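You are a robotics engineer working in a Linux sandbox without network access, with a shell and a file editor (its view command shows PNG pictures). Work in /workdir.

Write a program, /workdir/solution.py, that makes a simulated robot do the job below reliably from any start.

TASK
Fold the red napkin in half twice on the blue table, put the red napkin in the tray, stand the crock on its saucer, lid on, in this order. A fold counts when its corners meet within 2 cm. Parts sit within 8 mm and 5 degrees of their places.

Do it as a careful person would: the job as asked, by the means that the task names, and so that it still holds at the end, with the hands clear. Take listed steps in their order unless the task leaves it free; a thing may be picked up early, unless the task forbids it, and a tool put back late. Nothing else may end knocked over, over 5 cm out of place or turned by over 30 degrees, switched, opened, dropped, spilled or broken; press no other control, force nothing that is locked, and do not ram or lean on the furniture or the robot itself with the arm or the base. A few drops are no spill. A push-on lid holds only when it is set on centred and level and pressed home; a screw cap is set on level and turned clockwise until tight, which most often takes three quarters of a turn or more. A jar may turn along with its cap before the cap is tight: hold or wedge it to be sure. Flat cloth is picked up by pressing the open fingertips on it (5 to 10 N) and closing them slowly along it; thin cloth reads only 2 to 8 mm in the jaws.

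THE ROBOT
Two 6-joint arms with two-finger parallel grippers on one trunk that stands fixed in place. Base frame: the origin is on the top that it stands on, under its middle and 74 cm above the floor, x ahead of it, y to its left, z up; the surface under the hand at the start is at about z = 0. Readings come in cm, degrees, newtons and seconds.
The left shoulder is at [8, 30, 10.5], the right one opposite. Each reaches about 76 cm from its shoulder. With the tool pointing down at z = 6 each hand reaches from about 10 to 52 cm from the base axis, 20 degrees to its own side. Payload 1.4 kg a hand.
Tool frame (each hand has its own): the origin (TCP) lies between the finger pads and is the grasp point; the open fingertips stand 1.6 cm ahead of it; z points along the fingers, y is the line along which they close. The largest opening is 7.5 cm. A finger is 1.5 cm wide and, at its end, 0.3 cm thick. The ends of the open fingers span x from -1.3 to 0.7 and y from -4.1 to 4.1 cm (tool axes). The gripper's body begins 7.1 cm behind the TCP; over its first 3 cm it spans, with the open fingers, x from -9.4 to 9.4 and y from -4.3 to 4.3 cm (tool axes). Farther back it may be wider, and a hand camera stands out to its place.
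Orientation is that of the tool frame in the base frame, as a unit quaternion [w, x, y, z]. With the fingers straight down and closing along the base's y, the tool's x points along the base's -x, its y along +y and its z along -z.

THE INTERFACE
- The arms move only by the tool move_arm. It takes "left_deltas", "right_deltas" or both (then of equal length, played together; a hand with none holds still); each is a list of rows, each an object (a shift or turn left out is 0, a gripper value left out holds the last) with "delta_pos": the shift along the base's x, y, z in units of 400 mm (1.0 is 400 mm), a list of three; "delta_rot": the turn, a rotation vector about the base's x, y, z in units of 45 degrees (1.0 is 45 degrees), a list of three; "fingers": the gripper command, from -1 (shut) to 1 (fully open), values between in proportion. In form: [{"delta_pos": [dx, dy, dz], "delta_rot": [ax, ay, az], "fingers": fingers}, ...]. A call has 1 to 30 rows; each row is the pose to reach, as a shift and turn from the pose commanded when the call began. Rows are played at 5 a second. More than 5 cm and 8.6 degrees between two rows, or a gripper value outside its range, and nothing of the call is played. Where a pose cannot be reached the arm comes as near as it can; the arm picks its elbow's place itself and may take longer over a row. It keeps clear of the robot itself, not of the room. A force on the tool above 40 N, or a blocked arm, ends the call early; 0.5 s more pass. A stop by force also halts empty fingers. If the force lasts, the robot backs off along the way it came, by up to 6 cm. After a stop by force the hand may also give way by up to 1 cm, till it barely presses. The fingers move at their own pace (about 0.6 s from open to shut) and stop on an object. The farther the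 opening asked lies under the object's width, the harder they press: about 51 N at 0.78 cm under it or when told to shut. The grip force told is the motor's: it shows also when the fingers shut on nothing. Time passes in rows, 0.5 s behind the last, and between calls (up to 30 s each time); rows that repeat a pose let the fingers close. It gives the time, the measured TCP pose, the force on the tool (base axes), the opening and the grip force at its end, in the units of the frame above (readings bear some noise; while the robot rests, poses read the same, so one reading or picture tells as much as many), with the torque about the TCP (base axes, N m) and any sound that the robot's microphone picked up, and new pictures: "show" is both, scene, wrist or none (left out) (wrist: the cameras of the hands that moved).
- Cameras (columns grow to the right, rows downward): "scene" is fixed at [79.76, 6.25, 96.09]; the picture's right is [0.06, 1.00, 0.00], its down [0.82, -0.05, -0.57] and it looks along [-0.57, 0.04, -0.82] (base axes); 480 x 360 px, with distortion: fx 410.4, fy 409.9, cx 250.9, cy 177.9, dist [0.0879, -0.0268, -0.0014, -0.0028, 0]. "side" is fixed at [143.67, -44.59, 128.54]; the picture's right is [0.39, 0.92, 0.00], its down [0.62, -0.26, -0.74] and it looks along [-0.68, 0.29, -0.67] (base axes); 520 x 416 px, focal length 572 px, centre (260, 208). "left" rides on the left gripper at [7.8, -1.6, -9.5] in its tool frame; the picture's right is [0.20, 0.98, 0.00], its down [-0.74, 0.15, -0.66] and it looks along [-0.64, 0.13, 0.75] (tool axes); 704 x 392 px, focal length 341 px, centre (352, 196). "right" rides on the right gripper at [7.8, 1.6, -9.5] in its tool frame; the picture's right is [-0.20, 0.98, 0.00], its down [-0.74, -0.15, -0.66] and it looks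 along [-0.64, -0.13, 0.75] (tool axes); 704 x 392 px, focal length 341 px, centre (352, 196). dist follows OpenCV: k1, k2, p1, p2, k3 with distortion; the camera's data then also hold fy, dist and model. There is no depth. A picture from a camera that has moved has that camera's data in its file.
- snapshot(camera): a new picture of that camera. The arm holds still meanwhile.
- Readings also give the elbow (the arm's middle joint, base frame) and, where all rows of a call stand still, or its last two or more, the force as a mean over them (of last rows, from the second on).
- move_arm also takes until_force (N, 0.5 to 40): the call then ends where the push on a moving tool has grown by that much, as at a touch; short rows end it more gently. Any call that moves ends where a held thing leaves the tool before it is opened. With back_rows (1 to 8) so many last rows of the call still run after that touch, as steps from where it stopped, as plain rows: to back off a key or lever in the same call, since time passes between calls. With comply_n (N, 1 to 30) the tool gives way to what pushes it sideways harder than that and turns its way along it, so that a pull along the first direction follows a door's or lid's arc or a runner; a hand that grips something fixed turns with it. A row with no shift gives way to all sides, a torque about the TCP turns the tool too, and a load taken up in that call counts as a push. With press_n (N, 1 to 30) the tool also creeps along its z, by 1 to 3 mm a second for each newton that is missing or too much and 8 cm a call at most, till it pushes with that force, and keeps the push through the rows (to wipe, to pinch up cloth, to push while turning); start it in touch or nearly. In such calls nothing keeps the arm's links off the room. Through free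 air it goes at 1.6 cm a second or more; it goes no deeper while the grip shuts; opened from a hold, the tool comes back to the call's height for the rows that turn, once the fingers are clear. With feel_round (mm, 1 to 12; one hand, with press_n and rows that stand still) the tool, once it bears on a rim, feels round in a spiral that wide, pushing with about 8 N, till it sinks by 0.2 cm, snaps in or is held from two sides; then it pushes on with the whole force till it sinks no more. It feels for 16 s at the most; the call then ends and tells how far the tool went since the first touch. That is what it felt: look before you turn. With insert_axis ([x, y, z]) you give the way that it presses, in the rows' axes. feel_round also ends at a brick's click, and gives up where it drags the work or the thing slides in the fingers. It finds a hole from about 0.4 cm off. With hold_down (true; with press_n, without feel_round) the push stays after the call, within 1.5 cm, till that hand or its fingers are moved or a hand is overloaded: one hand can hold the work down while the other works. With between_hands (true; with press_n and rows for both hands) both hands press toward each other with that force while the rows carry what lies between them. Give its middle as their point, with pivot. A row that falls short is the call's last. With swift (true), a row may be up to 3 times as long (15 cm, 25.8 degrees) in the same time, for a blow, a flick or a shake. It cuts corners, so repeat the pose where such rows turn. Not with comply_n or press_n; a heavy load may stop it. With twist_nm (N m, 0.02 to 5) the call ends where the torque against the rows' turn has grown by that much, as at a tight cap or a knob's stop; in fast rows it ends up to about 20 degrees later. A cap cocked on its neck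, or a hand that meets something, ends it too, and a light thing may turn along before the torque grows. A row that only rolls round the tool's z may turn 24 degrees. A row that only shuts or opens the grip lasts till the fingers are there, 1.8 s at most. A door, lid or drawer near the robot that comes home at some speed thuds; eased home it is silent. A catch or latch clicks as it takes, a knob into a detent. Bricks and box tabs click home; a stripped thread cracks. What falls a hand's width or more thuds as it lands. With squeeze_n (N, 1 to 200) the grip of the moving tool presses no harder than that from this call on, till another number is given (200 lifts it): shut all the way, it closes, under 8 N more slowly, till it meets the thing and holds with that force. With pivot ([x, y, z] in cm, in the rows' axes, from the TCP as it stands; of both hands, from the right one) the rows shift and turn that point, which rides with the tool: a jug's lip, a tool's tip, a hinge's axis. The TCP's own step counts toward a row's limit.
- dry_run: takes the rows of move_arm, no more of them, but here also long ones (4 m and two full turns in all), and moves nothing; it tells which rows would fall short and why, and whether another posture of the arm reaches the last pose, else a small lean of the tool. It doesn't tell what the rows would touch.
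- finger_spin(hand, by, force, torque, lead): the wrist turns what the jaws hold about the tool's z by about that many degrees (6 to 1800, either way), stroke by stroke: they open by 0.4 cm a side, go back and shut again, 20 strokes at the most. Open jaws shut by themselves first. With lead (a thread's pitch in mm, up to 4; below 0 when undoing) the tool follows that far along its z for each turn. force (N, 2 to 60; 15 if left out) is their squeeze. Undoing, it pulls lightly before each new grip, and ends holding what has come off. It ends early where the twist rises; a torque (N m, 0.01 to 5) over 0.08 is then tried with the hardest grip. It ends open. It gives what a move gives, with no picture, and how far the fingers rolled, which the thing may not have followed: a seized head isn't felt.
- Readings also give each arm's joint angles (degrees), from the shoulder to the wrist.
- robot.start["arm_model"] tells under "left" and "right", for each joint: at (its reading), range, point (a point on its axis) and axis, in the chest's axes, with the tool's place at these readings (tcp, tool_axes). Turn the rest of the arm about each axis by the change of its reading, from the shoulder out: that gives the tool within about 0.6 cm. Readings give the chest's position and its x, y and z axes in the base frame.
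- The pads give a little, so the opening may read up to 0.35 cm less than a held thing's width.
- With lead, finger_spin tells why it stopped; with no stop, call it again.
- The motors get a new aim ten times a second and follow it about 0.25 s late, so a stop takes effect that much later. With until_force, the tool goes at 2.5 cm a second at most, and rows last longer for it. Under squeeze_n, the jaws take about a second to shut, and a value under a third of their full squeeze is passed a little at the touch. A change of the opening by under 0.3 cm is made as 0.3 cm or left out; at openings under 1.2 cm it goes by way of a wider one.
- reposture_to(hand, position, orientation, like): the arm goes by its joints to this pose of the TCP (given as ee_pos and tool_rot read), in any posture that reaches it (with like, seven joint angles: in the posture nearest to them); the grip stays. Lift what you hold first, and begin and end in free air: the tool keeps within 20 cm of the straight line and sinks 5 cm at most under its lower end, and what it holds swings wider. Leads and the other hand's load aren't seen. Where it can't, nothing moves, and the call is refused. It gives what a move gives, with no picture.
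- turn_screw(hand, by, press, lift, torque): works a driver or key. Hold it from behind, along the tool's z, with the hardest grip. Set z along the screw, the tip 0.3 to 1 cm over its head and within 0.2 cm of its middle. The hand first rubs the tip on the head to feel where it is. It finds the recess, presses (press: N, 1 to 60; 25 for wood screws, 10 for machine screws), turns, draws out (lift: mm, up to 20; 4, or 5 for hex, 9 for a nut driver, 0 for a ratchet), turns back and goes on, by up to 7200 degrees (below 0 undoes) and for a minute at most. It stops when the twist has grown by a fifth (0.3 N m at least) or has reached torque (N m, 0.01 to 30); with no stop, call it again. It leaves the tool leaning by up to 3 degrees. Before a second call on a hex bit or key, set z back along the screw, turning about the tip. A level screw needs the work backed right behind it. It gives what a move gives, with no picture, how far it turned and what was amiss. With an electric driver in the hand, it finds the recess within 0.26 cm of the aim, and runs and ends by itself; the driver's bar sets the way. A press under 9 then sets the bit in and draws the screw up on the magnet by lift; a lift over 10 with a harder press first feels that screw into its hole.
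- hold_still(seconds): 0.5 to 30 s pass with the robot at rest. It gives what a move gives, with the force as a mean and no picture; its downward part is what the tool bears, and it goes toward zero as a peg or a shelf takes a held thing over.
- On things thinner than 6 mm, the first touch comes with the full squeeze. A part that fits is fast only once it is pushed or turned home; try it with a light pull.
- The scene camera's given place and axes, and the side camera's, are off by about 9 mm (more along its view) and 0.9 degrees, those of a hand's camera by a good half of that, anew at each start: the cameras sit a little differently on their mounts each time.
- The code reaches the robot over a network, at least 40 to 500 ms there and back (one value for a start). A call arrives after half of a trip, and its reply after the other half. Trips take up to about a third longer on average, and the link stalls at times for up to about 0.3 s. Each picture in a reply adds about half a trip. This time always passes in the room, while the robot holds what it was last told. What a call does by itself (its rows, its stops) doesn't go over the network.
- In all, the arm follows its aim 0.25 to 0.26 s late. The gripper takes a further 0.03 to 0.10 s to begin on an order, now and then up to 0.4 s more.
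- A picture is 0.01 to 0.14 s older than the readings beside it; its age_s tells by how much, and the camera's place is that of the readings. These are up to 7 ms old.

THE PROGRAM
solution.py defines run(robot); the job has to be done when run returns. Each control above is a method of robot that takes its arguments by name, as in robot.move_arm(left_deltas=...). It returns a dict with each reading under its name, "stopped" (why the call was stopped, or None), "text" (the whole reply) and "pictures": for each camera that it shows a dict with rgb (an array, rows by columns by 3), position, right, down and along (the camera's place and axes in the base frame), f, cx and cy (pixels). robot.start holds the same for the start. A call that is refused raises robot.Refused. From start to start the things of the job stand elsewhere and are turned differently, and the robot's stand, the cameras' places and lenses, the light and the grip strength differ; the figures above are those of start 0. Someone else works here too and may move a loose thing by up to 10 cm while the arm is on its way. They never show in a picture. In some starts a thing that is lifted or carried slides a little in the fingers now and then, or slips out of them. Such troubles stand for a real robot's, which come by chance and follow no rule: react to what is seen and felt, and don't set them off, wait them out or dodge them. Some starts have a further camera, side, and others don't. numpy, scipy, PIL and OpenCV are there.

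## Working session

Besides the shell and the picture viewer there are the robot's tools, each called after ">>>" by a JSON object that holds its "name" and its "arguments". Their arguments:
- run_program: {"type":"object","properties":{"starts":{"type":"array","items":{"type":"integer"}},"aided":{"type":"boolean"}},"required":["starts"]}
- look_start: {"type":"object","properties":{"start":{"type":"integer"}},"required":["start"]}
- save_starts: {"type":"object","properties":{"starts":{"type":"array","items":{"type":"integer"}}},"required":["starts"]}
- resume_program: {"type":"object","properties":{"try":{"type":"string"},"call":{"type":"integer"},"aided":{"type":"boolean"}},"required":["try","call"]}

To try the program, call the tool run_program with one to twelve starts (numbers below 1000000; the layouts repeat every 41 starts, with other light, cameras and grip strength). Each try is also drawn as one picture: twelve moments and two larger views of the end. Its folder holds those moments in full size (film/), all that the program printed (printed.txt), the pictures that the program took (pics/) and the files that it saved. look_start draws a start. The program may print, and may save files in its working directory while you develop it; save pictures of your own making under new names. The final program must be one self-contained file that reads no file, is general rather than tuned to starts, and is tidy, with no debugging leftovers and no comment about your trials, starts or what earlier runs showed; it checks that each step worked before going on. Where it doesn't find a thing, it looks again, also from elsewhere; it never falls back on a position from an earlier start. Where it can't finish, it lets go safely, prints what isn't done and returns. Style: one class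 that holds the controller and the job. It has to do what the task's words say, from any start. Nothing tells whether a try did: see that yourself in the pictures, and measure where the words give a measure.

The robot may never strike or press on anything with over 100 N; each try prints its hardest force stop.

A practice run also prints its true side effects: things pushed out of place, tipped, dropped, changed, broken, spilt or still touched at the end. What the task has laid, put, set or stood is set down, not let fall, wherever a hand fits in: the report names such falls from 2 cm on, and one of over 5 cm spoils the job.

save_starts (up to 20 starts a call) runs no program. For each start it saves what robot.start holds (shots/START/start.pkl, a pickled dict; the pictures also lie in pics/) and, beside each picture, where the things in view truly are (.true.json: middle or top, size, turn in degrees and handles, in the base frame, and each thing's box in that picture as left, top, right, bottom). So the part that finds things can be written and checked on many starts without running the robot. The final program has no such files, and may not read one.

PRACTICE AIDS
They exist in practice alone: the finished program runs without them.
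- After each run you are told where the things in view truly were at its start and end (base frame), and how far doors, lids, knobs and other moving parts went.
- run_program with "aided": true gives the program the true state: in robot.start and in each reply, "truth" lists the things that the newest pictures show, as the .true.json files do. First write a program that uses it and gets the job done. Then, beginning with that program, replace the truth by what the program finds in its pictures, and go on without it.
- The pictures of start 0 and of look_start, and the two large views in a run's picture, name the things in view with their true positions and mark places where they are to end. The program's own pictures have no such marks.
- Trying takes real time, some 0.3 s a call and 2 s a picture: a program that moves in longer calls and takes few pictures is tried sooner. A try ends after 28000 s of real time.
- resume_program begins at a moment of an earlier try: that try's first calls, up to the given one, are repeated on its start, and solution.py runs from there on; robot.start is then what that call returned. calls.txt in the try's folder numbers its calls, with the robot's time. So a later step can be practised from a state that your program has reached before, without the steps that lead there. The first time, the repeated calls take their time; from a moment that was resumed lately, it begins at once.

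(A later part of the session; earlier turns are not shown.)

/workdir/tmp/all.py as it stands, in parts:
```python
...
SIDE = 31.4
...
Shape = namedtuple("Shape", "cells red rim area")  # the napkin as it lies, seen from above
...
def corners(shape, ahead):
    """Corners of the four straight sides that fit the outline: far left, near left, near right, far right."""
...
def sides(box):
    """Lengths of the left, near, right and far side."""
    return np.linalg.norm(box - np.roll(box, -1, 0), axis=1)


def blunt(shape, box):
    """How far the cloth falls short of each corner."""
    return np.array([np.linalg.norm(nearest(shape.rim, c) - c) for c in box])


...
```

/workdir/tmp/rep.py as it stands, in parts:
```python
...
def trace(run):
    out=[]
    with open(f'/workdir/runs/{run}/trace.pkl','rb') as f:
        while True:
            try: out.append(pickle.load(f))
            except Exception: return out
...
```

View /workdir/tmp/m.png

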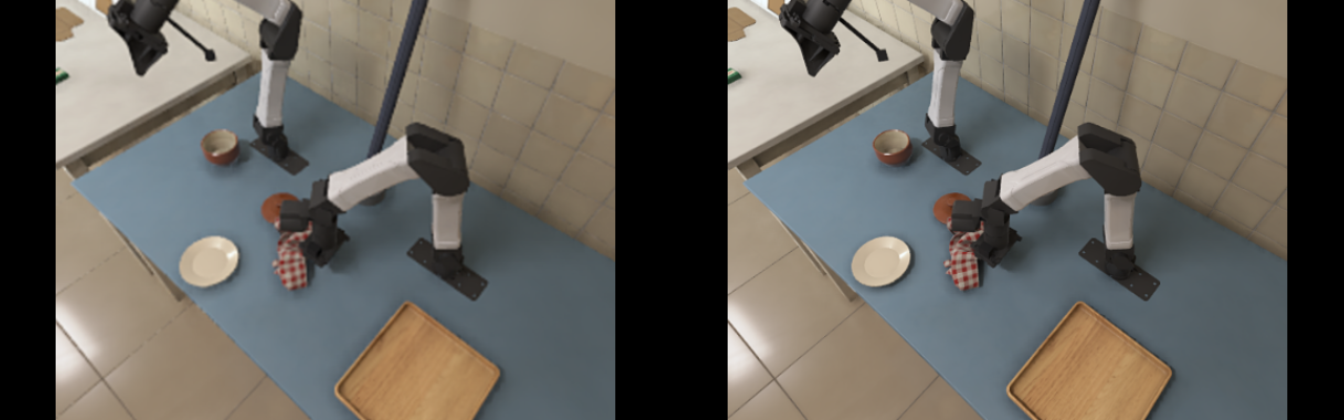

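```bash
cd /workdir; cat > tmp/bl.py <<'E'
exec(open('/workdir/tmp/rep.py').read())
np.set_printoptions(precision=1)
for d in sorted(sum((glob.glob('runs/'+g) for g in sys.argv[1:]),[])):
    T=trace(d[5:]); ax=[t for t in T if t[0]=='zone'][0][2]['axes']; out=[]
    for t in T:
        if t[0]=='shape' and t[2][-1]>900 and t[3]:
            sh=Shape(*t[2]) if len(t[2])==4 else Shape(t[2][0],None,t[2][1],t[2][2]); box=corners(sh,ax[:,0]); C=np.array(t[3]['own_corners'])
            if np.abs(sides(box)-SIDE).max()>1.6: continue
            s=''
            for b,bl in zip(box,blunt(sh,box)):
                c=C[np.linalg.norm(C[:,:2]-b,axis=1).argmin()]; dd=np.linalg.norm(c[:2]-b)
                s+=f" {bl:.1f}/{dd:.1f}/{c[2]:.1f}"+('*' if dd>1.7 else ' ')
            print(d[5:8],d[-4:],t[1],s)
E
timeout 300 python3 tmp/bl.py '060_*' '026_*'
```

```text
026 1804 102  0.9/0.9/0.2  0.2/0.5/0.7  1.2/0.7/0.1  0.4/0.3/0.1 
026 1804 114  0.8/0.3/0.2  0.2/0.4/0.7  0.6/0.3/0.1  0.6/0.4/0.1 
026 1806 123  0.5/0.6/0.5  0.6/0.7/0.1  0.8/1.0/0.1  1.0/1.0/0.1 
026 1806 139  0.3/0.7/0.6  0.6/0.7/0.1  1.0/0.8/0.1  0.6/0.7/0.1 
026 1807 105  0.7/1.1/0.2  0.9/1.7/0.9  0.5/0.5/0.5  1.1/1.1/0.3 
026 1807 118  0.7/0.6/0.2  1.1/1.5/0.9  0.4/0.6/0.5  0.7/0.5/0.6 
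026 1809 107  0.5/0.4/0.1  1.9/2.2/1.1* 1.0/0.8/0.7  0.9/1.9/0.9*
026 1809 118  0.8/0.4/0.1  1.1/1.3/0.1  0.9/0.1/0.4  1.2/2.0/0.9*
026 1809 183  0.8/0.9/0.1  1.8/2.2/1.1* 1.6/2.1/1.6* 1.9/2.8/0.8*
026 1809 203  0.8/0.6/0.1  0.9/1.1/0.2  0.5/0.5/0.8  0.7/0.9/1.5 
026 1813 110  0.4/0.9/0.8  0.6/0.7/0.5  0.7/2.5/1.5* 0.6/0.3/0.1 
026 1815 108  0.6/0.7/0.7  0.4/0.3/0.8  2.1/3.3/1.7* 0.4/0.4/0.1 
026 1815 120  0.7/0.8/0.7  0.8/0.8/0.8  0.3/1.1/1.7  0.1/0.2/0.1 
026 1817 109  1.2/1.0/1.1  0.4/0.5/0.1  1.1/0.8/0.5  0.4/0.3/0.1 
026 1817 127  0.9/0.7/0.9  0.5/0.4/0.1  0.4/0.4/0.3  0.8/0.5/0.1 
026 1819 106  0.4/0.3/0.7  0.7/0.9/1.3  2.4/2.2/1.0* 0.8/0.3/0.1 
026 1819 118  0.4/0.4/0.7  0.7/0.9/1.3  1.2/1.1/0.2  0.5/0.2/0.1 
026 1825 132  1.0/0.5/0.1  1.9/1.7/1.0  1.0/0.7/0.1  0.5/0.2/0.6 
026 1825 152  0.6/0.2/0.1  1.2/1.4/1.0  1.0/1.0/0.1  0.4/0.6/0.6 
026 1825 167  0.7/1.1/0.1  1.0/1.7/0.7  1.2/1.7/0.1* 0.3/0.1/0.6 
026 1826 111  0.9/0.3/0.1  1.4/2.0/1.2* 0.4/0.5/0.1  0.6/0.9/1.0 
026 1826 125  0.8/0.2/0.1  0.5/0.7/1.2  0.4/0.9/0.1  0.6/1.1/1.0 
026 1831 120  0.8/0.6/0.1  2.2/3.0/1.5* 0.6/1.1/1.1  1.3/1.9/1.2*
026 1831 141  0.7/0.3/0.1  0.7/1.2/1.4  0.7/1.2/1.0  0.4/0.5/1.2 
026 1834 136  0.8/1.3/0.2  1.4/2.2/1.1* 0.5/0.7/0.1  1.4/1.4/0.5 
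026 1834 160  0.7/0.9/0.1  0.4/0.8/1.1  0.5/0.6/0.1  1.0/1.3/0.7 
060 1846 141  2.3/1.6/0.3  1.0/1.9/1.3* 2.5/4.0/1.1* 0.2/0.9/0.1 
060 1846 159  0.8/0.8/0.1  1.1/1.8/1.2* 1.0/1.3/1.9  0.6/0.5/0.1 
060 1849 104  0.4/0.6/0.4  0.5/0.7/0.1  1.8/2.9/1.5* 0.2/0.3/0.1 
060 1849 116  1.1/0.7/0.4  0.6/0.5/0.1  1.4/1.4/1.6  0.4/0.5/0.1 
060 1855 152  0.4/0.5/0.5  1.4/2.9/0.1* 0.4/0.2/0.1  1.5/1.2/0.1 
060 1855 177  0.1/0.5/0.4  1.6/2.5/0.1* 0.5/0.3/0.1  1.0/0.7/0.1 
060 1855 192  0.5/0.4/0.1  1.2/2.6/0.1* 0.8/0.7/0.1  0.5/0.9/0.1 
060 1855 278  0.4/0.4/0.4  0.8/2.4/0.1* 0.6/0.3/0.7  0.9/0.6/0.1 
060 1861 210  0.4/0.3/0.2  1.2/1.5/0.1  0.6/1.1/0.9  1.1/1.4/1.0 
060 1861 230  0.8/0.5/0.2  0.5/0.3/0.1  0.8/1.5/0.9  0.6/0.7/0.7 
060 1862 173  2.9/3.6/0.6* 2.3/2.9/0.8* 0.8/1.0/1.8  0.9/0.6/0.1 
060 1862 196  1.4/2.4/0.6* 1.4/3.3/0.5* 0.6/0.6/0.1  0.9/1.1/0.1 
060 1862 217  1.7/2.2/0.4* 1.6/3.3/0.3* 1.0/0.9/0.1  1.2/0.9/0.1 
060 1862 241  1.2/1.5/0.4  1.5/3.1/0.2* 0.9/0.7/0.1  1.3/1.5/0.1 
060 1862 267  1.0/1.7/0.4* 4.0/5.4/0.7* 1.3/1.3/0.1  0.3/0.5/0.1 
060 1868 129  0.8/0.6/0.1  1.0/1.8/2.1* 0.6/0.3/0.1  0.8/1.2/0.1 
060 1871 133  1.0/1.2/0.1  1.1/2.3/1.2* 1.0/0.4/1.3  0.7/0.7/0.1 
060 1871 156  0.6/0.9/0.1  0.4/0.9/1.3  0.7/0.7/1.3  1.0/1.1/0.1 
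060 1874 138  0.9/0.6/0.1  1.7/1.9/1.4* 1.0/1.1/1.0  0.5/0.4/0.5 
060 1874 151  0.8/0.7/0.1  0.6/1.0/1.2  0.4/0.5/0.4  1.8/0.4/0.5 
060 1874 188  1.1/0.7/0.1  0.9/0.8/1.1  0.6/0.7/0.5  0.4/0.4/0.6 
060 1874 202  0.4/0.4/0.1  0.7/0.7/1.1  0.4/0.6/0.4  0.4/0.6/0.5 
060 1882 133  1.9/1.3/0.1  1.5/1.8/1.6* 2.1/3.2/1.4* 0.8/0.4/0.8 
060 1882 153  1.1/0.6/0.1  0.9/0.8/1.3  0.5/1.5/1.4  0.4/0.5/0.8 
```

```bash
cd /workdir; wc -l dev/*.py; cat dev/p6_fold.py
```

```text
    93 dev/a_core.py
    93 dev/b_exp.py
   176 dev/dev_tail.py
     4 dev/main.py
   135 dev/p1_geom.py
   245 dev/p2_vision.py
   223 dev/p3_cloth.py
   409 dev/p4_base.py
   453 dev/p5_spread.py
   240 dev/p6_fold.py
   155 dev/p7_crock.py
    36 dev/p8_job.py
     2 dev/res.py
    26 dev/x1.py
    88 dev/x10.py
    92 dev/x11.py
    90 dev/x12.py
    40 dev/x13.py
    69 dev/x14.py
    48 dev/x15.py
   118 dev/x16.py
    81 dev/x17.py
    92 dev/x18.py
    72 dev/x19.py
    47 dev/x2.py
    56 dev/x20.py
    77 dev/x21.py
    74 dev/x22.py
    51 dev/x23.py
    54 dev/x24.py
    71 dev/x25.py
    57 dev/x26.py
    56 dev/x27.py
    66 dev/x28.py
    74 dev/x29.py
    35 dev/x3.py
    63 dev/x30.py
    54 dev/x31.py
   107 dev/x32.py
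    70 dev/x33.py
    41 dev/x34.py
   100 dev/x35.py
     4 dev/x4.py
    89 dev/x5.py
   100 dev/x6.py
    51 dev/x7.py
    34 dev/x8.py
    76 dev/x9.py
    43 dev/xh.py
   101 dev/xv.py
  4731 total

    # ------------------------------------------------------------ folding

    OVER = 0.8

    def carry_over(self, hands, way, goals):
        """Carry the pinched side over in an arc and let it go; goals() tells where the fingertips are to end by now."""
        def poses(hand, goal, stops):
            """The tool's x turns over with the cloth, but is kept from standing steeply."""
            start, x = starts[hand], first[hand]
            half, level = np.linalg.norm(goal - start) / 2, np.sign(x @ axis) * abs(x[:2] @ way) ** 3 * axis
            return [(vec(*(start + s * (goal - start)), max(z * half, 2.3)),
                     aligned(turn(axis, slope) @ x + math.sin(math.radians(slope)) * level, turn(axis, 30 * s) @ -UP))
                    for s, z, slope in stops]
        axis, starts = np.cross(UP, vec(*way, 0)), {h: self.tip(h)[:2] for h in hands}
        first = {h: unit(self.pose(h)[1][:, 0] * (1, 1, 0)) for h in hands}
        for stops in (((0.2, 0.45, 60), (0.5, 0.9, 90)), ((0.75, 0.52, 120), (0.9, 0.25, 155), (1, 0, 180))):
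            ways = {h: poses(h, goal, stops) for h, goal in goals().items()}
            self.carry(ways, step=2.2)
        turns = {h: self.true(h, self.aimed(h))[1] for h in hands}
        self.settle({h: (ways[h][-1][0] - 1.6 * R[:, 2], R) for h, R in turns.items()}, tries=2)
        self.let_go(hands, 3.0)

    def folded(self, guess, height):
        """The outline of the folded napkin, and its corners in the order of those guessed."""
        shape = self.map_napkin(HANDS, ring(guess.mean(0), 0.4 * sides(guess).max() + 4, height), sharp=6.0)
        box = corners(shape, self.axes[:, 0])
        box = min((np.roll(box, k, 0)[::step] for k in range(4) for step in (1, -1)), key=lambda b: np.linalg.norm(b - guess))
        self.loose = box[:1] if sides(guess).max() < 24 else box[list(FAR)]
        return shape, box

    def tug(self, corner, shift, inner):
        """Pinch the top layer a little way inside its corner, shift it and spread it out again."""
        point = corner + 5 * inner
        for hand in sorted(HANDS, key=lambda h: abs(np.linalg.norm(point - BASE[h]) - 34)):
            R = self.stance(hand, point, inner, 4.0, REST[OTHER[hand]], askew=30)
            if R is not None:
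                break
        else:
            return
        grips = {hand: Grip(point, R, inner)}
        self.rest(OTHER[hand])
        depth = self.press(grips, 4.0, within=0.2, firmer=-0.3)[hand]
        self.holding.add(hand)
        self.slide(grips, (3.1, 2.2, 1.3, 0, 0))
        p, R = self.pose(hand)
        self.nudge({hand: (depth + 1) * UP})
        self.nudge({hand: vec(*shift, 0)}, step=1.0)
        self.settle({hand: (vec(*(p[:2] + shift), self.pose(hand)[0][2]), R)}, 0.2, tries=1)
        self.nudge({hand: -(depth / 2 + 1) * UP}, step=1.0)
        self.slide(grips, np.linspace(1.3, 5.0, 4))
        self.holding.remove(hand)
        self.nudge({hand: 7 * UP})

    def align(self, box, hems, height):
        """Tug the top layer till its corners, whose hems are given, lie on those beneath; the outline's corners then."""
        size = vec(len(hems), 1) * SIDE / 2
        for left in reversed(range(6)):
            shape, box = self.folded(box, height)
            misshapen = max(np.abs(sides(box) - size[[1, 0, 1, 0]]).max() - 0.3, ragged(shape.rim, box))
            found = {k: misfit(shape, box, k, hem, size) for k, hem in hems.items()}
            apart, k = max((9 if f is None else np.linalg.norm(f[1]), k) for k, f in found.items())
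            if apart < (0.9 if left > 2 else 1.3) and misshapen < 1.5:
                return box
            if misshapen > 5 or not left:
                raise Unfinished("the napkin's corners do not meet")
            if 0.6 < apart < 9:
                self.tug(*found[k], diagonal(box, k))
            else:
                self.smooth([(box[k], diagonal(box, k))])

    def fold_once(self, square, grips):
        """Carry the near corners of the flat napkin over to the far ones, which the pinch draws along a little."""
        def goals():
            after = self.look("scene")
            found = [drift(before, after, p) for p in square[list(FAR)]]
            fit, shift = max(found, key=lambda f: f[0])
            if fit > 0.8:
                ends.append(square[list(FAR)] + [s if f > 0.8 and np.linalg.norm(s - shift) < 2.2 else shift for f, s in found])
            if not ends:
                raise Unfinished("the napkin has left its place")
            return {h: ends[-1].mean(0) + (side * span / 2, -3.1) @ square_to(ends[-1], way) for h, side in zip(HANDS, (1, -1))}
        way, ends = unit(square[0] + square[3] - square[1] - square[2]), []
        self.rest(*HANDS)
        before = self.look("scene")
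        self.take_side(grips)
        span = np.linalg.norm(self.tip("left") - self.tip("right"))
        if span < SIDE - 4.5:
            raise Unfinished("the napkin was not taken by its corners")
        self.carry_over(HANDS, way, goals)
        self.loose = ends[-1]
        return ends[-1][[0, 0, 1, 1]] - np.outer((0, 1, 1, 0), SIDE / 2 * square_to(ends[-1], way)[1])

    def awkward(self, hand, points):
        return np.maximum(0, np.abs(np.linalg.norm(np.reshape(points, (-1, 2)) - BASE[hand], axis=1) - 33) - 9).sum()

    def shifts(self, box):
        """The shifts by which the folded napkin can be slid over the table, each with a cost for the way and the place."""
        found, room = [], self.clearance(border(box)).min()
        for shift in sorted(2.0 * (np.indices((17, 17)).reshape(2, -1).T - 8), key=np.linalg.norm):
            passing = [self.clearance(border(box + s * shift)).min() for s in (0.25, 0.5, 0.75, 1)]
            if not shift.any() or min(passing) > min(0.5, room - 1) and self.margin(box + shift) > 0:
                found.append((shift, 3 * max(0, 3.5 - passing[-1]) + 0.1 * np.linalg.norm(shift) + 3 * shift.any()))
        return found

    def haul(self, hand, point):
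        """How awkward it is for a hand to take the napkin at a point and bring it to the tray."""
        return self.awkward(hand, point) + 3 * max(0, np.linalg.norm(self.places["tray"][:2] - BASE[hand]) - 52)

    def second_fold(self, box, shifts):
        """The best way to fold the doubled napkin after one of these shifts: shift, hand, grip, and which corners go to which."""
        options = []
        for n, (shift, cost) in enumerate(shifts):
            middle = box.mean(0) + shift
            cost += min(self.haul(h, middle) for h in HANDS) / 2
            for ks in ((0, 1, 3, 2), (3, 2, 0, 1)):
                ends = (box[list(ks)] + shift).reshape(2, 2, 2).mean(1)
                facing = unit(ends[0] - middle) @ unit(self.places["tray"][:2] - middle)
                options += [(cost + self.awkward(h, ends) + 40 * max(0, 0.3 - facing), n, h, ks) for h in HANDS]
        for _, n, hand, ks in sorted(options):
            start, end = (box[list(ks)] + shifts[n][0]).reshape(2, 2, 2)
            way, rested = square_to(start, end[0] - start[0])[1], REST[OTHER[hand]]
            grip = self.edge_grip(hand, start.mean(0), way, 6.0, 2, other=rested, askew=10)
            if grip and self.stance(hand, end.mean(0) - 4 * way, way, 3.0, rested, askew=10) is not None:
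                return shifts[n][0], hand, grip, ks
        raise Unfinished("the doubled napkin is out of reach")

    def trail(self, hand, box):
        """The best way to draw the quartered napkin by its closed corner into the tray: cost, places and headings."""
        tray, inner = self.places["tray"], diagonal(box, 2)
        spot = box[2] + NIP * inner
        last, bend, back, first, ahead = np.reshape(np.meshgrid(
            tray[2] + np.arange(45, 360, 90), np.arange(-80, 81, 40), (10, 20, 32), np.arange(-70, 71, 35), (5, 14, 26)), (5, -1))
        ways = np.array([toward(last)])
        for _ in range(3):
            end = tray[:2] + (11.9 - NIP) * ways[-1]
            path = bezier([spot, spot + ahead[:, None] * toward(heading(-inner) + first), end - back[:, None] * toward(last + bend), end], 25)
            ways = trailing(path, -inner, 14.0)
        across = ways[..., ::-1] * (-1, 1)
        cloth = np.array([path + (NIP - a) * ways + b * across for a, b in ((0, 0), (5.5, 5.5), (5.5, -5.5), (11, 11), (11, -11), (13, 0), (21, 0))])
        steps, arm = np.diff(path, axis=0), path - BASE[hand]
        lengths, reach = np.linalg.norm(steps, axis=2), np.linalg.norm(arm, axis=2)
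        yaws = np.degrees(np.unwrap(np.arctan2(ways[..., 1], ways[..., 0]), axis=0))
        rolls = yaws - np.degrees(np.arctan2(arm[..., 1], arm[..., 0]))
        room = np.min([self.clearance(cloth, ("crock", "lid")), self.edge_distance(cloth) + 4,
                       1 + distance_to("saucer", self.places["saucer"], cloth) / 5], axis=(0, 1))
        cost = 0.05 * lengths.sum(0) + 0.02 * np.abs(np.diff(yaws, axis=0)).sum(0)
        cost += 6 * np.maximum(distance_to("tray", tray, cloth[:, -1]).max(0) + 3.2, 0)
        cost += (lengths * np.maximum(np.minimum(room[0], 1.5) - room[1:], 0)).sum(0)
        cost += 3 * np.maximum(0.2 * lengths - (steps * ways[:-1]).sum(2), 0).sum(0)
        cost += 2 * np.maximum(np.abs(reach - 38) - 19, 0).max(0) + 0.2 * np.maximum(np.ptp(rolls, axis=0) - 150, 0)
        best = cost.argmin()
        return cost[best], path[:, best], yaws[:, best], rolls[0, best] - (rolls[:, best].max() + rolls[:, best].min()) / 2

    def tray_grip(self, box, shifts):
        """The best way to take the quartered napkin to the tray after one of these shifts: shift, hand, grip and trail."""
        inner, options = diagonal(box, 2), []
        near = sorted(shifts, key=lambda s: s[1] + min(self.haul(h, box[2] + s[0]) for h in HANDS))
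        for shift, cost in shifts[:1] + near[:60:6]:
            for hand in HANDS:
                point, across = box[2] + shift + NIP * inner, vec(-inner[1], inner[0])
                least = 8 * shift.any() + cost * shift.any() + self.haul(hand, point) / 2
                if least < min([o[0] for o in options], default=60):
                    toil, path, yaws, roll = self.trail(hand, box + shift)
                    R = self.stance(hand, point, across, 6.5, REST[OTHER[hand]], askew=10, roll=roll)
                    if R is not None:
                        options.append((least + toil, shift, hand, Grip(point, R, across), path, yaws))
        if not options:
            raise Unfinished("the folded napkin is out of reach")
        return min(options, key=lambda o: o[0])[1:]

    def shove(self, box, shift):
        """Slide the folded napkin over the table with the fingertips; where its corners should be then."""
        point, across = box.mean(0) + 2.5 * unit(shift), unit(box[0] - box[3])
        for hand in sorted(HANDS, key=lambda h: np.linalg.norm(point - BASE[h])):
            R = self.stance(hand, point, across, 7.5, REST[OTHER[hand]], askew=30)
            if R is not None:
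                self.rest(OTHER[hand])
                depth = self.press({hand: Grip(point, R, across)}, 7.5)[hand]
                self.nudge({hand: vec(*shift, 0)}, step=1.2)
                self.nudge({hand: (7 + depth) * UP})
                return box + shift
        return box

    def square_up(self, box, hems):
        """Bring the doubled napkin to a good place for its second fold, stroke its corners flat and make them meet."""
        for k in range(3):
            shift = self.second_fold(box, self.shifts(box))[0]
            if k and not shift.any():
                break
            box = self.folded(self.shove(box, shift) if shift.any() else box, 0.6)[1]
        self.smooth([(box[k], diagonal(box, k)) for k in FAR])
        return self.align(box, {0: hems[[0, 1]], 3: hems[[2, 1]]}, 0.6)

    def fold_again(self, box, hems):
        """Carry one end of the doubled napkin over to the other.

        Gives its corners then, from the open one along that end, and the hems of the corner that lies on top.
        """
        _, hand, grip, ks = self.second_fold(box, [(np.zeros(2), 0)])
        start, end = box[list(ks)].reshape(2, 2, 2)
        self.rest(OTHER[hand])
        spot = self.pinch({hand: grip}, 6.0, within=0.15)[hand][:2]
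        if self.width(hand) <= 0.11:
            raise Unfinished("the doubled napkin could not be pinched")
        way = square_to(start + end, grip.way)[1]
        goal = end[0] + (square_to(start, way) @ (spot - start[0]) * (1, -1) + (0.2, self.OVER)) @ square_to(end, way)
        self.carry_over([hand], way, lambda: {hand: goal})
        box, hem = np.vstack([end, end[::-1] - SIDE / 2 * way]), hems[[min(ks[0], 2), 3]]
        self.smooth([(end.mean(0) - 0.8 * way, -way)])
        self.smooth([(box[0], diagonal(box, 0))])
        return self.align(box, {0: hem}, 1.0), hem

    def to_tray(self, box, hem):
        """Nip the quartered napkin's closed corner from both sides and draw it over the rim into the middle of the tray."""
        self.locate("tray", self.nearer_hand("tray"))
        shift, hand, grip, path, yaws = self.tray_grip(box, self.shifts(box))
        if shift.any():
            box = self.folded(self.shove(box, shift), 1.0)[1]
            _, hand, grip, path, yaws = self.tray_grip(box, [(np.zeros(2), 0)])
        self.rest(OTHER[hand])
        self.pinch({hand: grip}, 6.5, share=0, within=0.15, firmer=-0.4)
        if self.width(hand) <= 0.11:
            raise Unfinished("the folded napkin could not be pinched")
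        turns = heading(self.pose(hand)[1][:, 1]) - 90 + yaws - yaws[0]
        heights = np.minimum(1.5 + np.linalg.norm(path - path[-1], axis=1) / 2, 5.5)
        heights = np.maximum(heights, 10 - np.maximum(self.clearance(path, ("crock", "lid")) - 4, 0) * 2)
        self.carry({hand: [(vec(*path[k], heights[k]), tool(turns[k])) for k in range(2, 25, 2)]}, step=2.0)
        self.let_go([hand], 3.0)
        box = self.folded(self.places["tray"][:2] + (box - box.mean(0)) @ turn(UP, yaws[0] - yaws[-1])[:2, :2], 1.6)[1]
        box = self.align(box, {0: hem}, 1.6)
        if distance_to("tray", self.places["tray"], box).max() > -0.6:
            raise Unfinished("the napkin did not get into the tray")
        return box

    def fold_and_store(self):
        shape, square, grips = self.spread()
        pattern = hems(shape, square)
        box = self.square_up(self.fold_once(square, grips), pattern)
        return self.to_tray(*self.fold_again(box, pattern))
```

```bash
cd /workdir; cat dev/p3_cloth.py
```

```text
# ---------------------------------------------------------------- the napkin

SIDE = 31.4
CELL, CELLS = 0.25, 320  # the grid on which the napkin is mapped
FAR, NEAR = (0, 3), (1, 2)  # the left and the right corner of a side
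CHECK = 2.35  # from one stripe of its pattern to the next
HEMS = (-0.33, 0.88)  # how far the first stripe lies inside one edge, and inside the opposite one
NIP = 2.0  # how far inside its closed corner the quartered napkin is taken
Shape = namedtuple("Shape", "cells red rim area")  # the napkin as it lies, seen from above
Grip = namedtuple("Grip", "point turn way")  # where and how the fingers are set down, and the way into the cloth


def depth_map(mask):
    """How far each point of the coarse map lies inside a region; negative outside."""
    return (cv2.distanceTransform(mask, cv2.DIST_L2, 3) - cv2.distanceTransform(1 - mask, cv2.DIST_L2, 3)) * MAP_STEP - 1


def table_top(views):
    """The coarse map of how far each point lies inside the blue table's edge."""
    votes = sum(overhead(v, ("table",), 0)[0] * (1 if v["name"] in HANDS else 0.2) for v in views)
    blue = cv2.morphologyEx((votes > 0.9).astype(np.uint8), cv2.MORPH_OPEN, np.ones((9, 9), np.uint8))
    count, labels, stats, _ = cv2.connectedComponentsWithStats(blue)
    cells = np.argwhere(labels == 1 + stats[1:, cv2.CC_STAT_AREA].argmax())[:, ::-1]
    top = cv2.fillConvexPoly(np.zeros_like(blue), cv2.convexHull(cells.astype(np.int32)), 1)
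    return depth_map(top)


def distance_to(name, place, xy):
    """Level distance from points to a rigid thing; negative inside it."""
    if name in RIMS:
        return np.linalg.norm(xy - place[:2], axis=-1) - SIZES[name][0]
    local = np.abs((xy - place[:2]) @ turn(UP, place[2])[:2, :2]) - TRAY[0] - vec(1, -1) * place[3]
    return np.linalg.norm(np.maximum(local, 0), axis=-1) + np.minimum(local.max(-1), 0)


def cloth_evidence(view, points, hidden):
    """For a grid of points: how well the picture shows them as napkin, how well as bare table, and how red."""
    uv, depth = project(view, points)
    sight = view["at"] - points
    far = np.linalg.norm(sight, axis=2)
    t = sample(view["tints"], uv)
    seen = (sample(view["free"], uv) > 0) & (depth > 3) & (sight[..., 2] > 0.45 * far)
    for x, y, z, radius in hidden:
        along = np.clip(((vec(x, y, z) - points) * sight).sum(2) / far ** 2, 0, 1)
        seen &= np.linalg.norm(points + along[..., None] * sight - vec(x, y, z), axis=2) > radius
    warmth = t[..., 0] - t[..., 1]
    red = (sample(view["is"]["red"], uv) > 0.5) & seen
    red = cv2.morphologyEx(red.astype(np.uint8), cv2.MORPH_OPEN, np.ones((2, 2), np.uint8))
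    near_red = cv2.distanceTransform(1 - red, cv2.DIST_L2, 3) * CELL < 1.9
    cloth = seen & ((red > 0) | near_red & (warmth > 0.2) & (t[..., 1] > -0.29) & (t[..., 2] > -1.5))
    bare = seen & ~cloth & (t[..., 2] > -1.0)
    quality = view["f"] / far * (sight[..., 2] / far) ** 2
    return np.array([quality * cloth, quality * bare, t[..., 0]])


def silhouette(cloth, bare):
    """Mask of the largest patch where the evidence speaks for the napkin."""
    square = np.ones((3, 3), np.uint8)
    mask = cv2.morphologyEx((cloth > bare).astype(np.uint8), cv2.MORPH_CLOSE, square)
    mask = cv2.morphologyEx(ndimage.binary_fill_holes(mask).astype(np.uint8), cv2.MORPH_OPEN, square)
    count, labels, stats, _ = cv2.connectedComponentsWithStats(cv2.dilate(mask, square))
    return mask * (labels == 1 + stats[1:, cv2.CC_STAT_AREA].argmax()) if count > 1 else mask


def shape_of(xy, mask, red):
    contours = cv2.findContours(mask, cv2.RETR_EXTERNAL, cv2.CHAIN_APPROX_NONE)[0]
    return Shape(xy[mask > 0], red[mask > 0], xy[0, 0] + CELL * np.vstack(contours)[:, 0, ::-1], mask.sum() * CELL ** 2)


def pointed(shape):
    """How far each point of the outline juts out: 0 on a straight edge and 1 at a square corner."""
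    around = spatial.cKDTree(shape.cells).query_ball_point(shape.rim, 4.0, return_length=True) * CELL ** 2
    return np.clip(2 - around / (4 * math.pi), 0, 1)


def inward(shape, point):
    """The way from a point of the outline into the cloth."""
    return unit(shape.cells[np.linalg.norm(shape.cells - point, axis=1) < 5].mean(0) - point)


def nearest(points, point):
    return points[np.linalg.norm(points - point, axis=1).argmin()]


def corners(shape, ahead):
    """Corners of the four straight sides that fit the outline: far left, near left, near right, far right."""
    rim = shape.rim
    box = cv2.boxPoints(cv2.minAreaRect(rim.astype(np.float32))).astype(float)
    for reach in (2.5, 1.2, 0.7):
        lines = []
        for a, b in zip(box, np.roll(box, -1, 0)):
            along = unit(b - a)
            s, off = (rim - a) @ along, (rim - a) @ (-along[1], along[0])
            used = (s > 1) & (s < np.linalg.norm(b - a) - 1) & (np.abs(off) < reach)
            if used.sum() > 12:
                fit = cv2.fitLine(rim[used].astype(np.float32), cv2.DIST_L1, 0, 0.01, 0.01)[:, 0].astype(float)
                if abs(fit[:2] @ along) > 0.95:
                    along, a = fit[:2], fit[2:]
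            normal = vec(-along[1], along[0])
            normal *= np.sign(normal @ (a - box.mean(0)))
            lines.append([*normal, normal @ a + CELL / 2])
        lines = np.array(lines)
        box = np.array([np.linalg.lstsq(lines[[k - 1, k], :2], lines[[k - 1, k], 2], rcond=None)[0] for k in range(4)])
    box = box[np.argsort([heading(c - box.mean(0)) for c in box])]
    return np.roll(box, -np.argmax([unit(box[k] - box[(k + 1) % 4]) @ ahead[:2] for k in range(4)]), 0)


def sides(box):
    """Lengths of the left, near, right and far side."""
    return np.linalg.norm(box - np.roll(box, -1, 0), axis=1)


def blunt(shape, box):
    """How far the cloth falls short of each corner."""
    return np.array([np.linalg.norm(nearest(shape.rim, c) - c) for c in box])


def ragged(rim, box):
    """How far points of the outline stray from the four sides."""
    polygon = box.astype(np.float32)
    return np.percentile([abs(cv2.pointPolygonTest(polygon, (float(x), float(y)), True)) for x, y in rim], 98)


def hems(shape, square):
    """How far the pattern's first stripe lies inside the left, near, right and far edge of the flat napkin."""
    fit = []
    for ends in zip(square, np.roll(square, -1, 0)):
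        inside = (shape.cells - ends[0]) @ square_to(ends, square.mean(0) - ends[0])[1]
        weight = np.maximum(1 - np.abs(inside - 1.2 - CHECK) / CHECK, 0)
        fit.append(weight * (shape.red - weight @ shape.red / weight.sum()) @ np.cos(2 * np.pi * (inside - HEMS[0]) / CHECK))
    return np.array([HEMS[int(fit[k] < fit[k - 2])] for k in range(4)])


def top_corner(shape, corner, axes, hem):
    """The outermost place near a corner of the outline where the pattern runs as at a corner of the cloth; or None.

    The axes point along the two edges that meet there, and hem tells how far along each the first stripe lies.
    """
    def scan(image, kernel):
        return cv2.filter2D(image, -1, kernel.astype(np.float32), borderType=cv2.BORDER_CONSTANT)

    def mean(image):
        return ndimage.gaussian_filter(image * mask, 1.6 / CELL) / np.maximum(ndimage.gaussian_filter(mask, 1.6 / CELL), 1e-3)
    origin = nearest(shape.cells, corner) - 64 * CELL
    index = np.round((shape.cells - origin) / CELL).astype(int)
    used = (np.abs(index - 64) <= 64).all(1)
    mask, red = np.zeros((2, 129, 129), np.float32)
    mask[tuple(index[used].T)], red[tuple(index[used].T)] = 1, shape.red[used]
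    red -= mean(red)
    red *= mask / np.sqrt(mean(red ** 2) + 1e-4)
    fits = []
    for angle in range(-28, 29, 4):
        uv = CELL * (np.indices((65, 65)).transpose(1, 2, 0) - 32) @ turn(UP, angle)[:2, :2] @ axes.T
        stripes = np.clip(2.2 * np.cos(2 * np.pi * (uv - hem) / CHECK), -1, 1)
        checks = stripes.sum(2) + 0.35 * stripes.prod(2)
        bands = [((uv[..., e] - 0.15) // CHECK == row) & (np.abs(uv[..., 1 - e] - 1.5 - CHECK) < CHECK) for e in (0, 1) for row in (0, 1)]
        fits.append([scan(red, (checks - checks[band].mean()) * band / checks[band].std() / band.sum()) for band in bands])
        fits[-1].append(scan(1 - mask, (np.abs(uv - 3.15) < 2.85).all(2) * (uv.sum(2) > 2) * CELL ** 2))
    total = np.array(fits)[:, :4].mean(1)
    *bands, bare = np.take_along_axis(np.array(fits), total.argmax(0)[None, None], 0)[0]
    fit = np.min(bands, axis=0)
    peaks = (total.max(0) == ndimage.maximum_filter(total.max(0), 5)) & (fit > 0.45) & (bare < 0.5)
    found = (origin + CELL * np.argwhere(peaks) - corner) @ axes.T
    merit = np.where((np.abs(found - 2) < 5).all(1), np.minimum(fit[peaks], 0.68) - 0.055 * found.sum(1), 0)
    return found[merit.argmax()] if merit.max(initial=0) > 0.25 else None


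def misfit(shape, box, k, hem, size):
    """The top layer's corner at corner k of a napkin folded to this size, and its way to the corners beneath; or None."""
    axes = corner_axes(box, k)
    top = top_corner(shape, box[k], axes, hem)
    if top is None:
        return None
    # Where the outline is too long for the folds, the top layer sticks out and hides the corners beneath.
    hidden = np.maximum(np.linalg.norm(box[[3 - k, k ^ 1]] - box[k], axis=1) - size - 0.3 - np.maximum(top, 0), 0)
    return box[k] + top @ axes, (hidden + 0.2 - top) @ axes


def drift(before, after, point):
    """How well the pattern round a point is found again in a later picture, and how far it has shifted."""
    def patch(view, half):
        return sample(view["is"]["red"].astype(np.float32), project(view, plane(point - half, 0.1, (20 * half + 1,) * 2, 0.3))[0])
    fit = cv2.matchTemplate(patch(after, 10), patch(before, 5), cv2.TM_CCOEFF_NORMED)
    shift = 0.1 * np.array(np.unravel_index(fit.argmax(), fit.shape)) - 5
    return fit.max() * (np.linalg.norm(shift) < 4.5), shift


def bezier(points, count):
    s = np.linspace(0, 1, count)[:, None, None]
    return sum(math.comb(3, k) * s ** k * (1 - s) ** (3 - k) * p for k, p in enumerate(points))


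def trailing(paths, way, length):
    """Which way a thing points that is drawn along these paths and trails so far behind."""
    ways = [np.broadcast_to(way, paths[0].shape)]
    for step in np.diff(paths, axis=0):
        ahead = length * ways[-1] + step
        ways.append(ahead / np.linalg.norm(ahead, axis=-1, keepdims=True))
    return np.array(ways)


def diagonal(box, k):
    """The way from a corner into the cloth."""
    return unit(unit(box[k - 1] - box[k]) + unit(box[(k + 1) % 4] - box[k]))


def corner_axes(box, k):
    """Two directions, square to each other, along the sides from corner k to corner 3 - k and to its other neighbour."""
    middle = diagonal(box, k)
    return np.array([unit(middle + unit(edge - (edge @ middle) * middle)) for edge in box[[3 - k, k ^ 1]] - box[k]])


def border(box):
    """Points along the four sides."""
    return np.linspace(box, np.roll(box, -1, 0), 8, endpoint=False).reshape(-1, 2)


def square_to(ends, way):
    """The direction of the side between two corners, and the one square to it that is nearest a way."""
    along = unit(ends[0] - ends[1])
    return np.array([along, unit(way - (way @ along) * along)])
```

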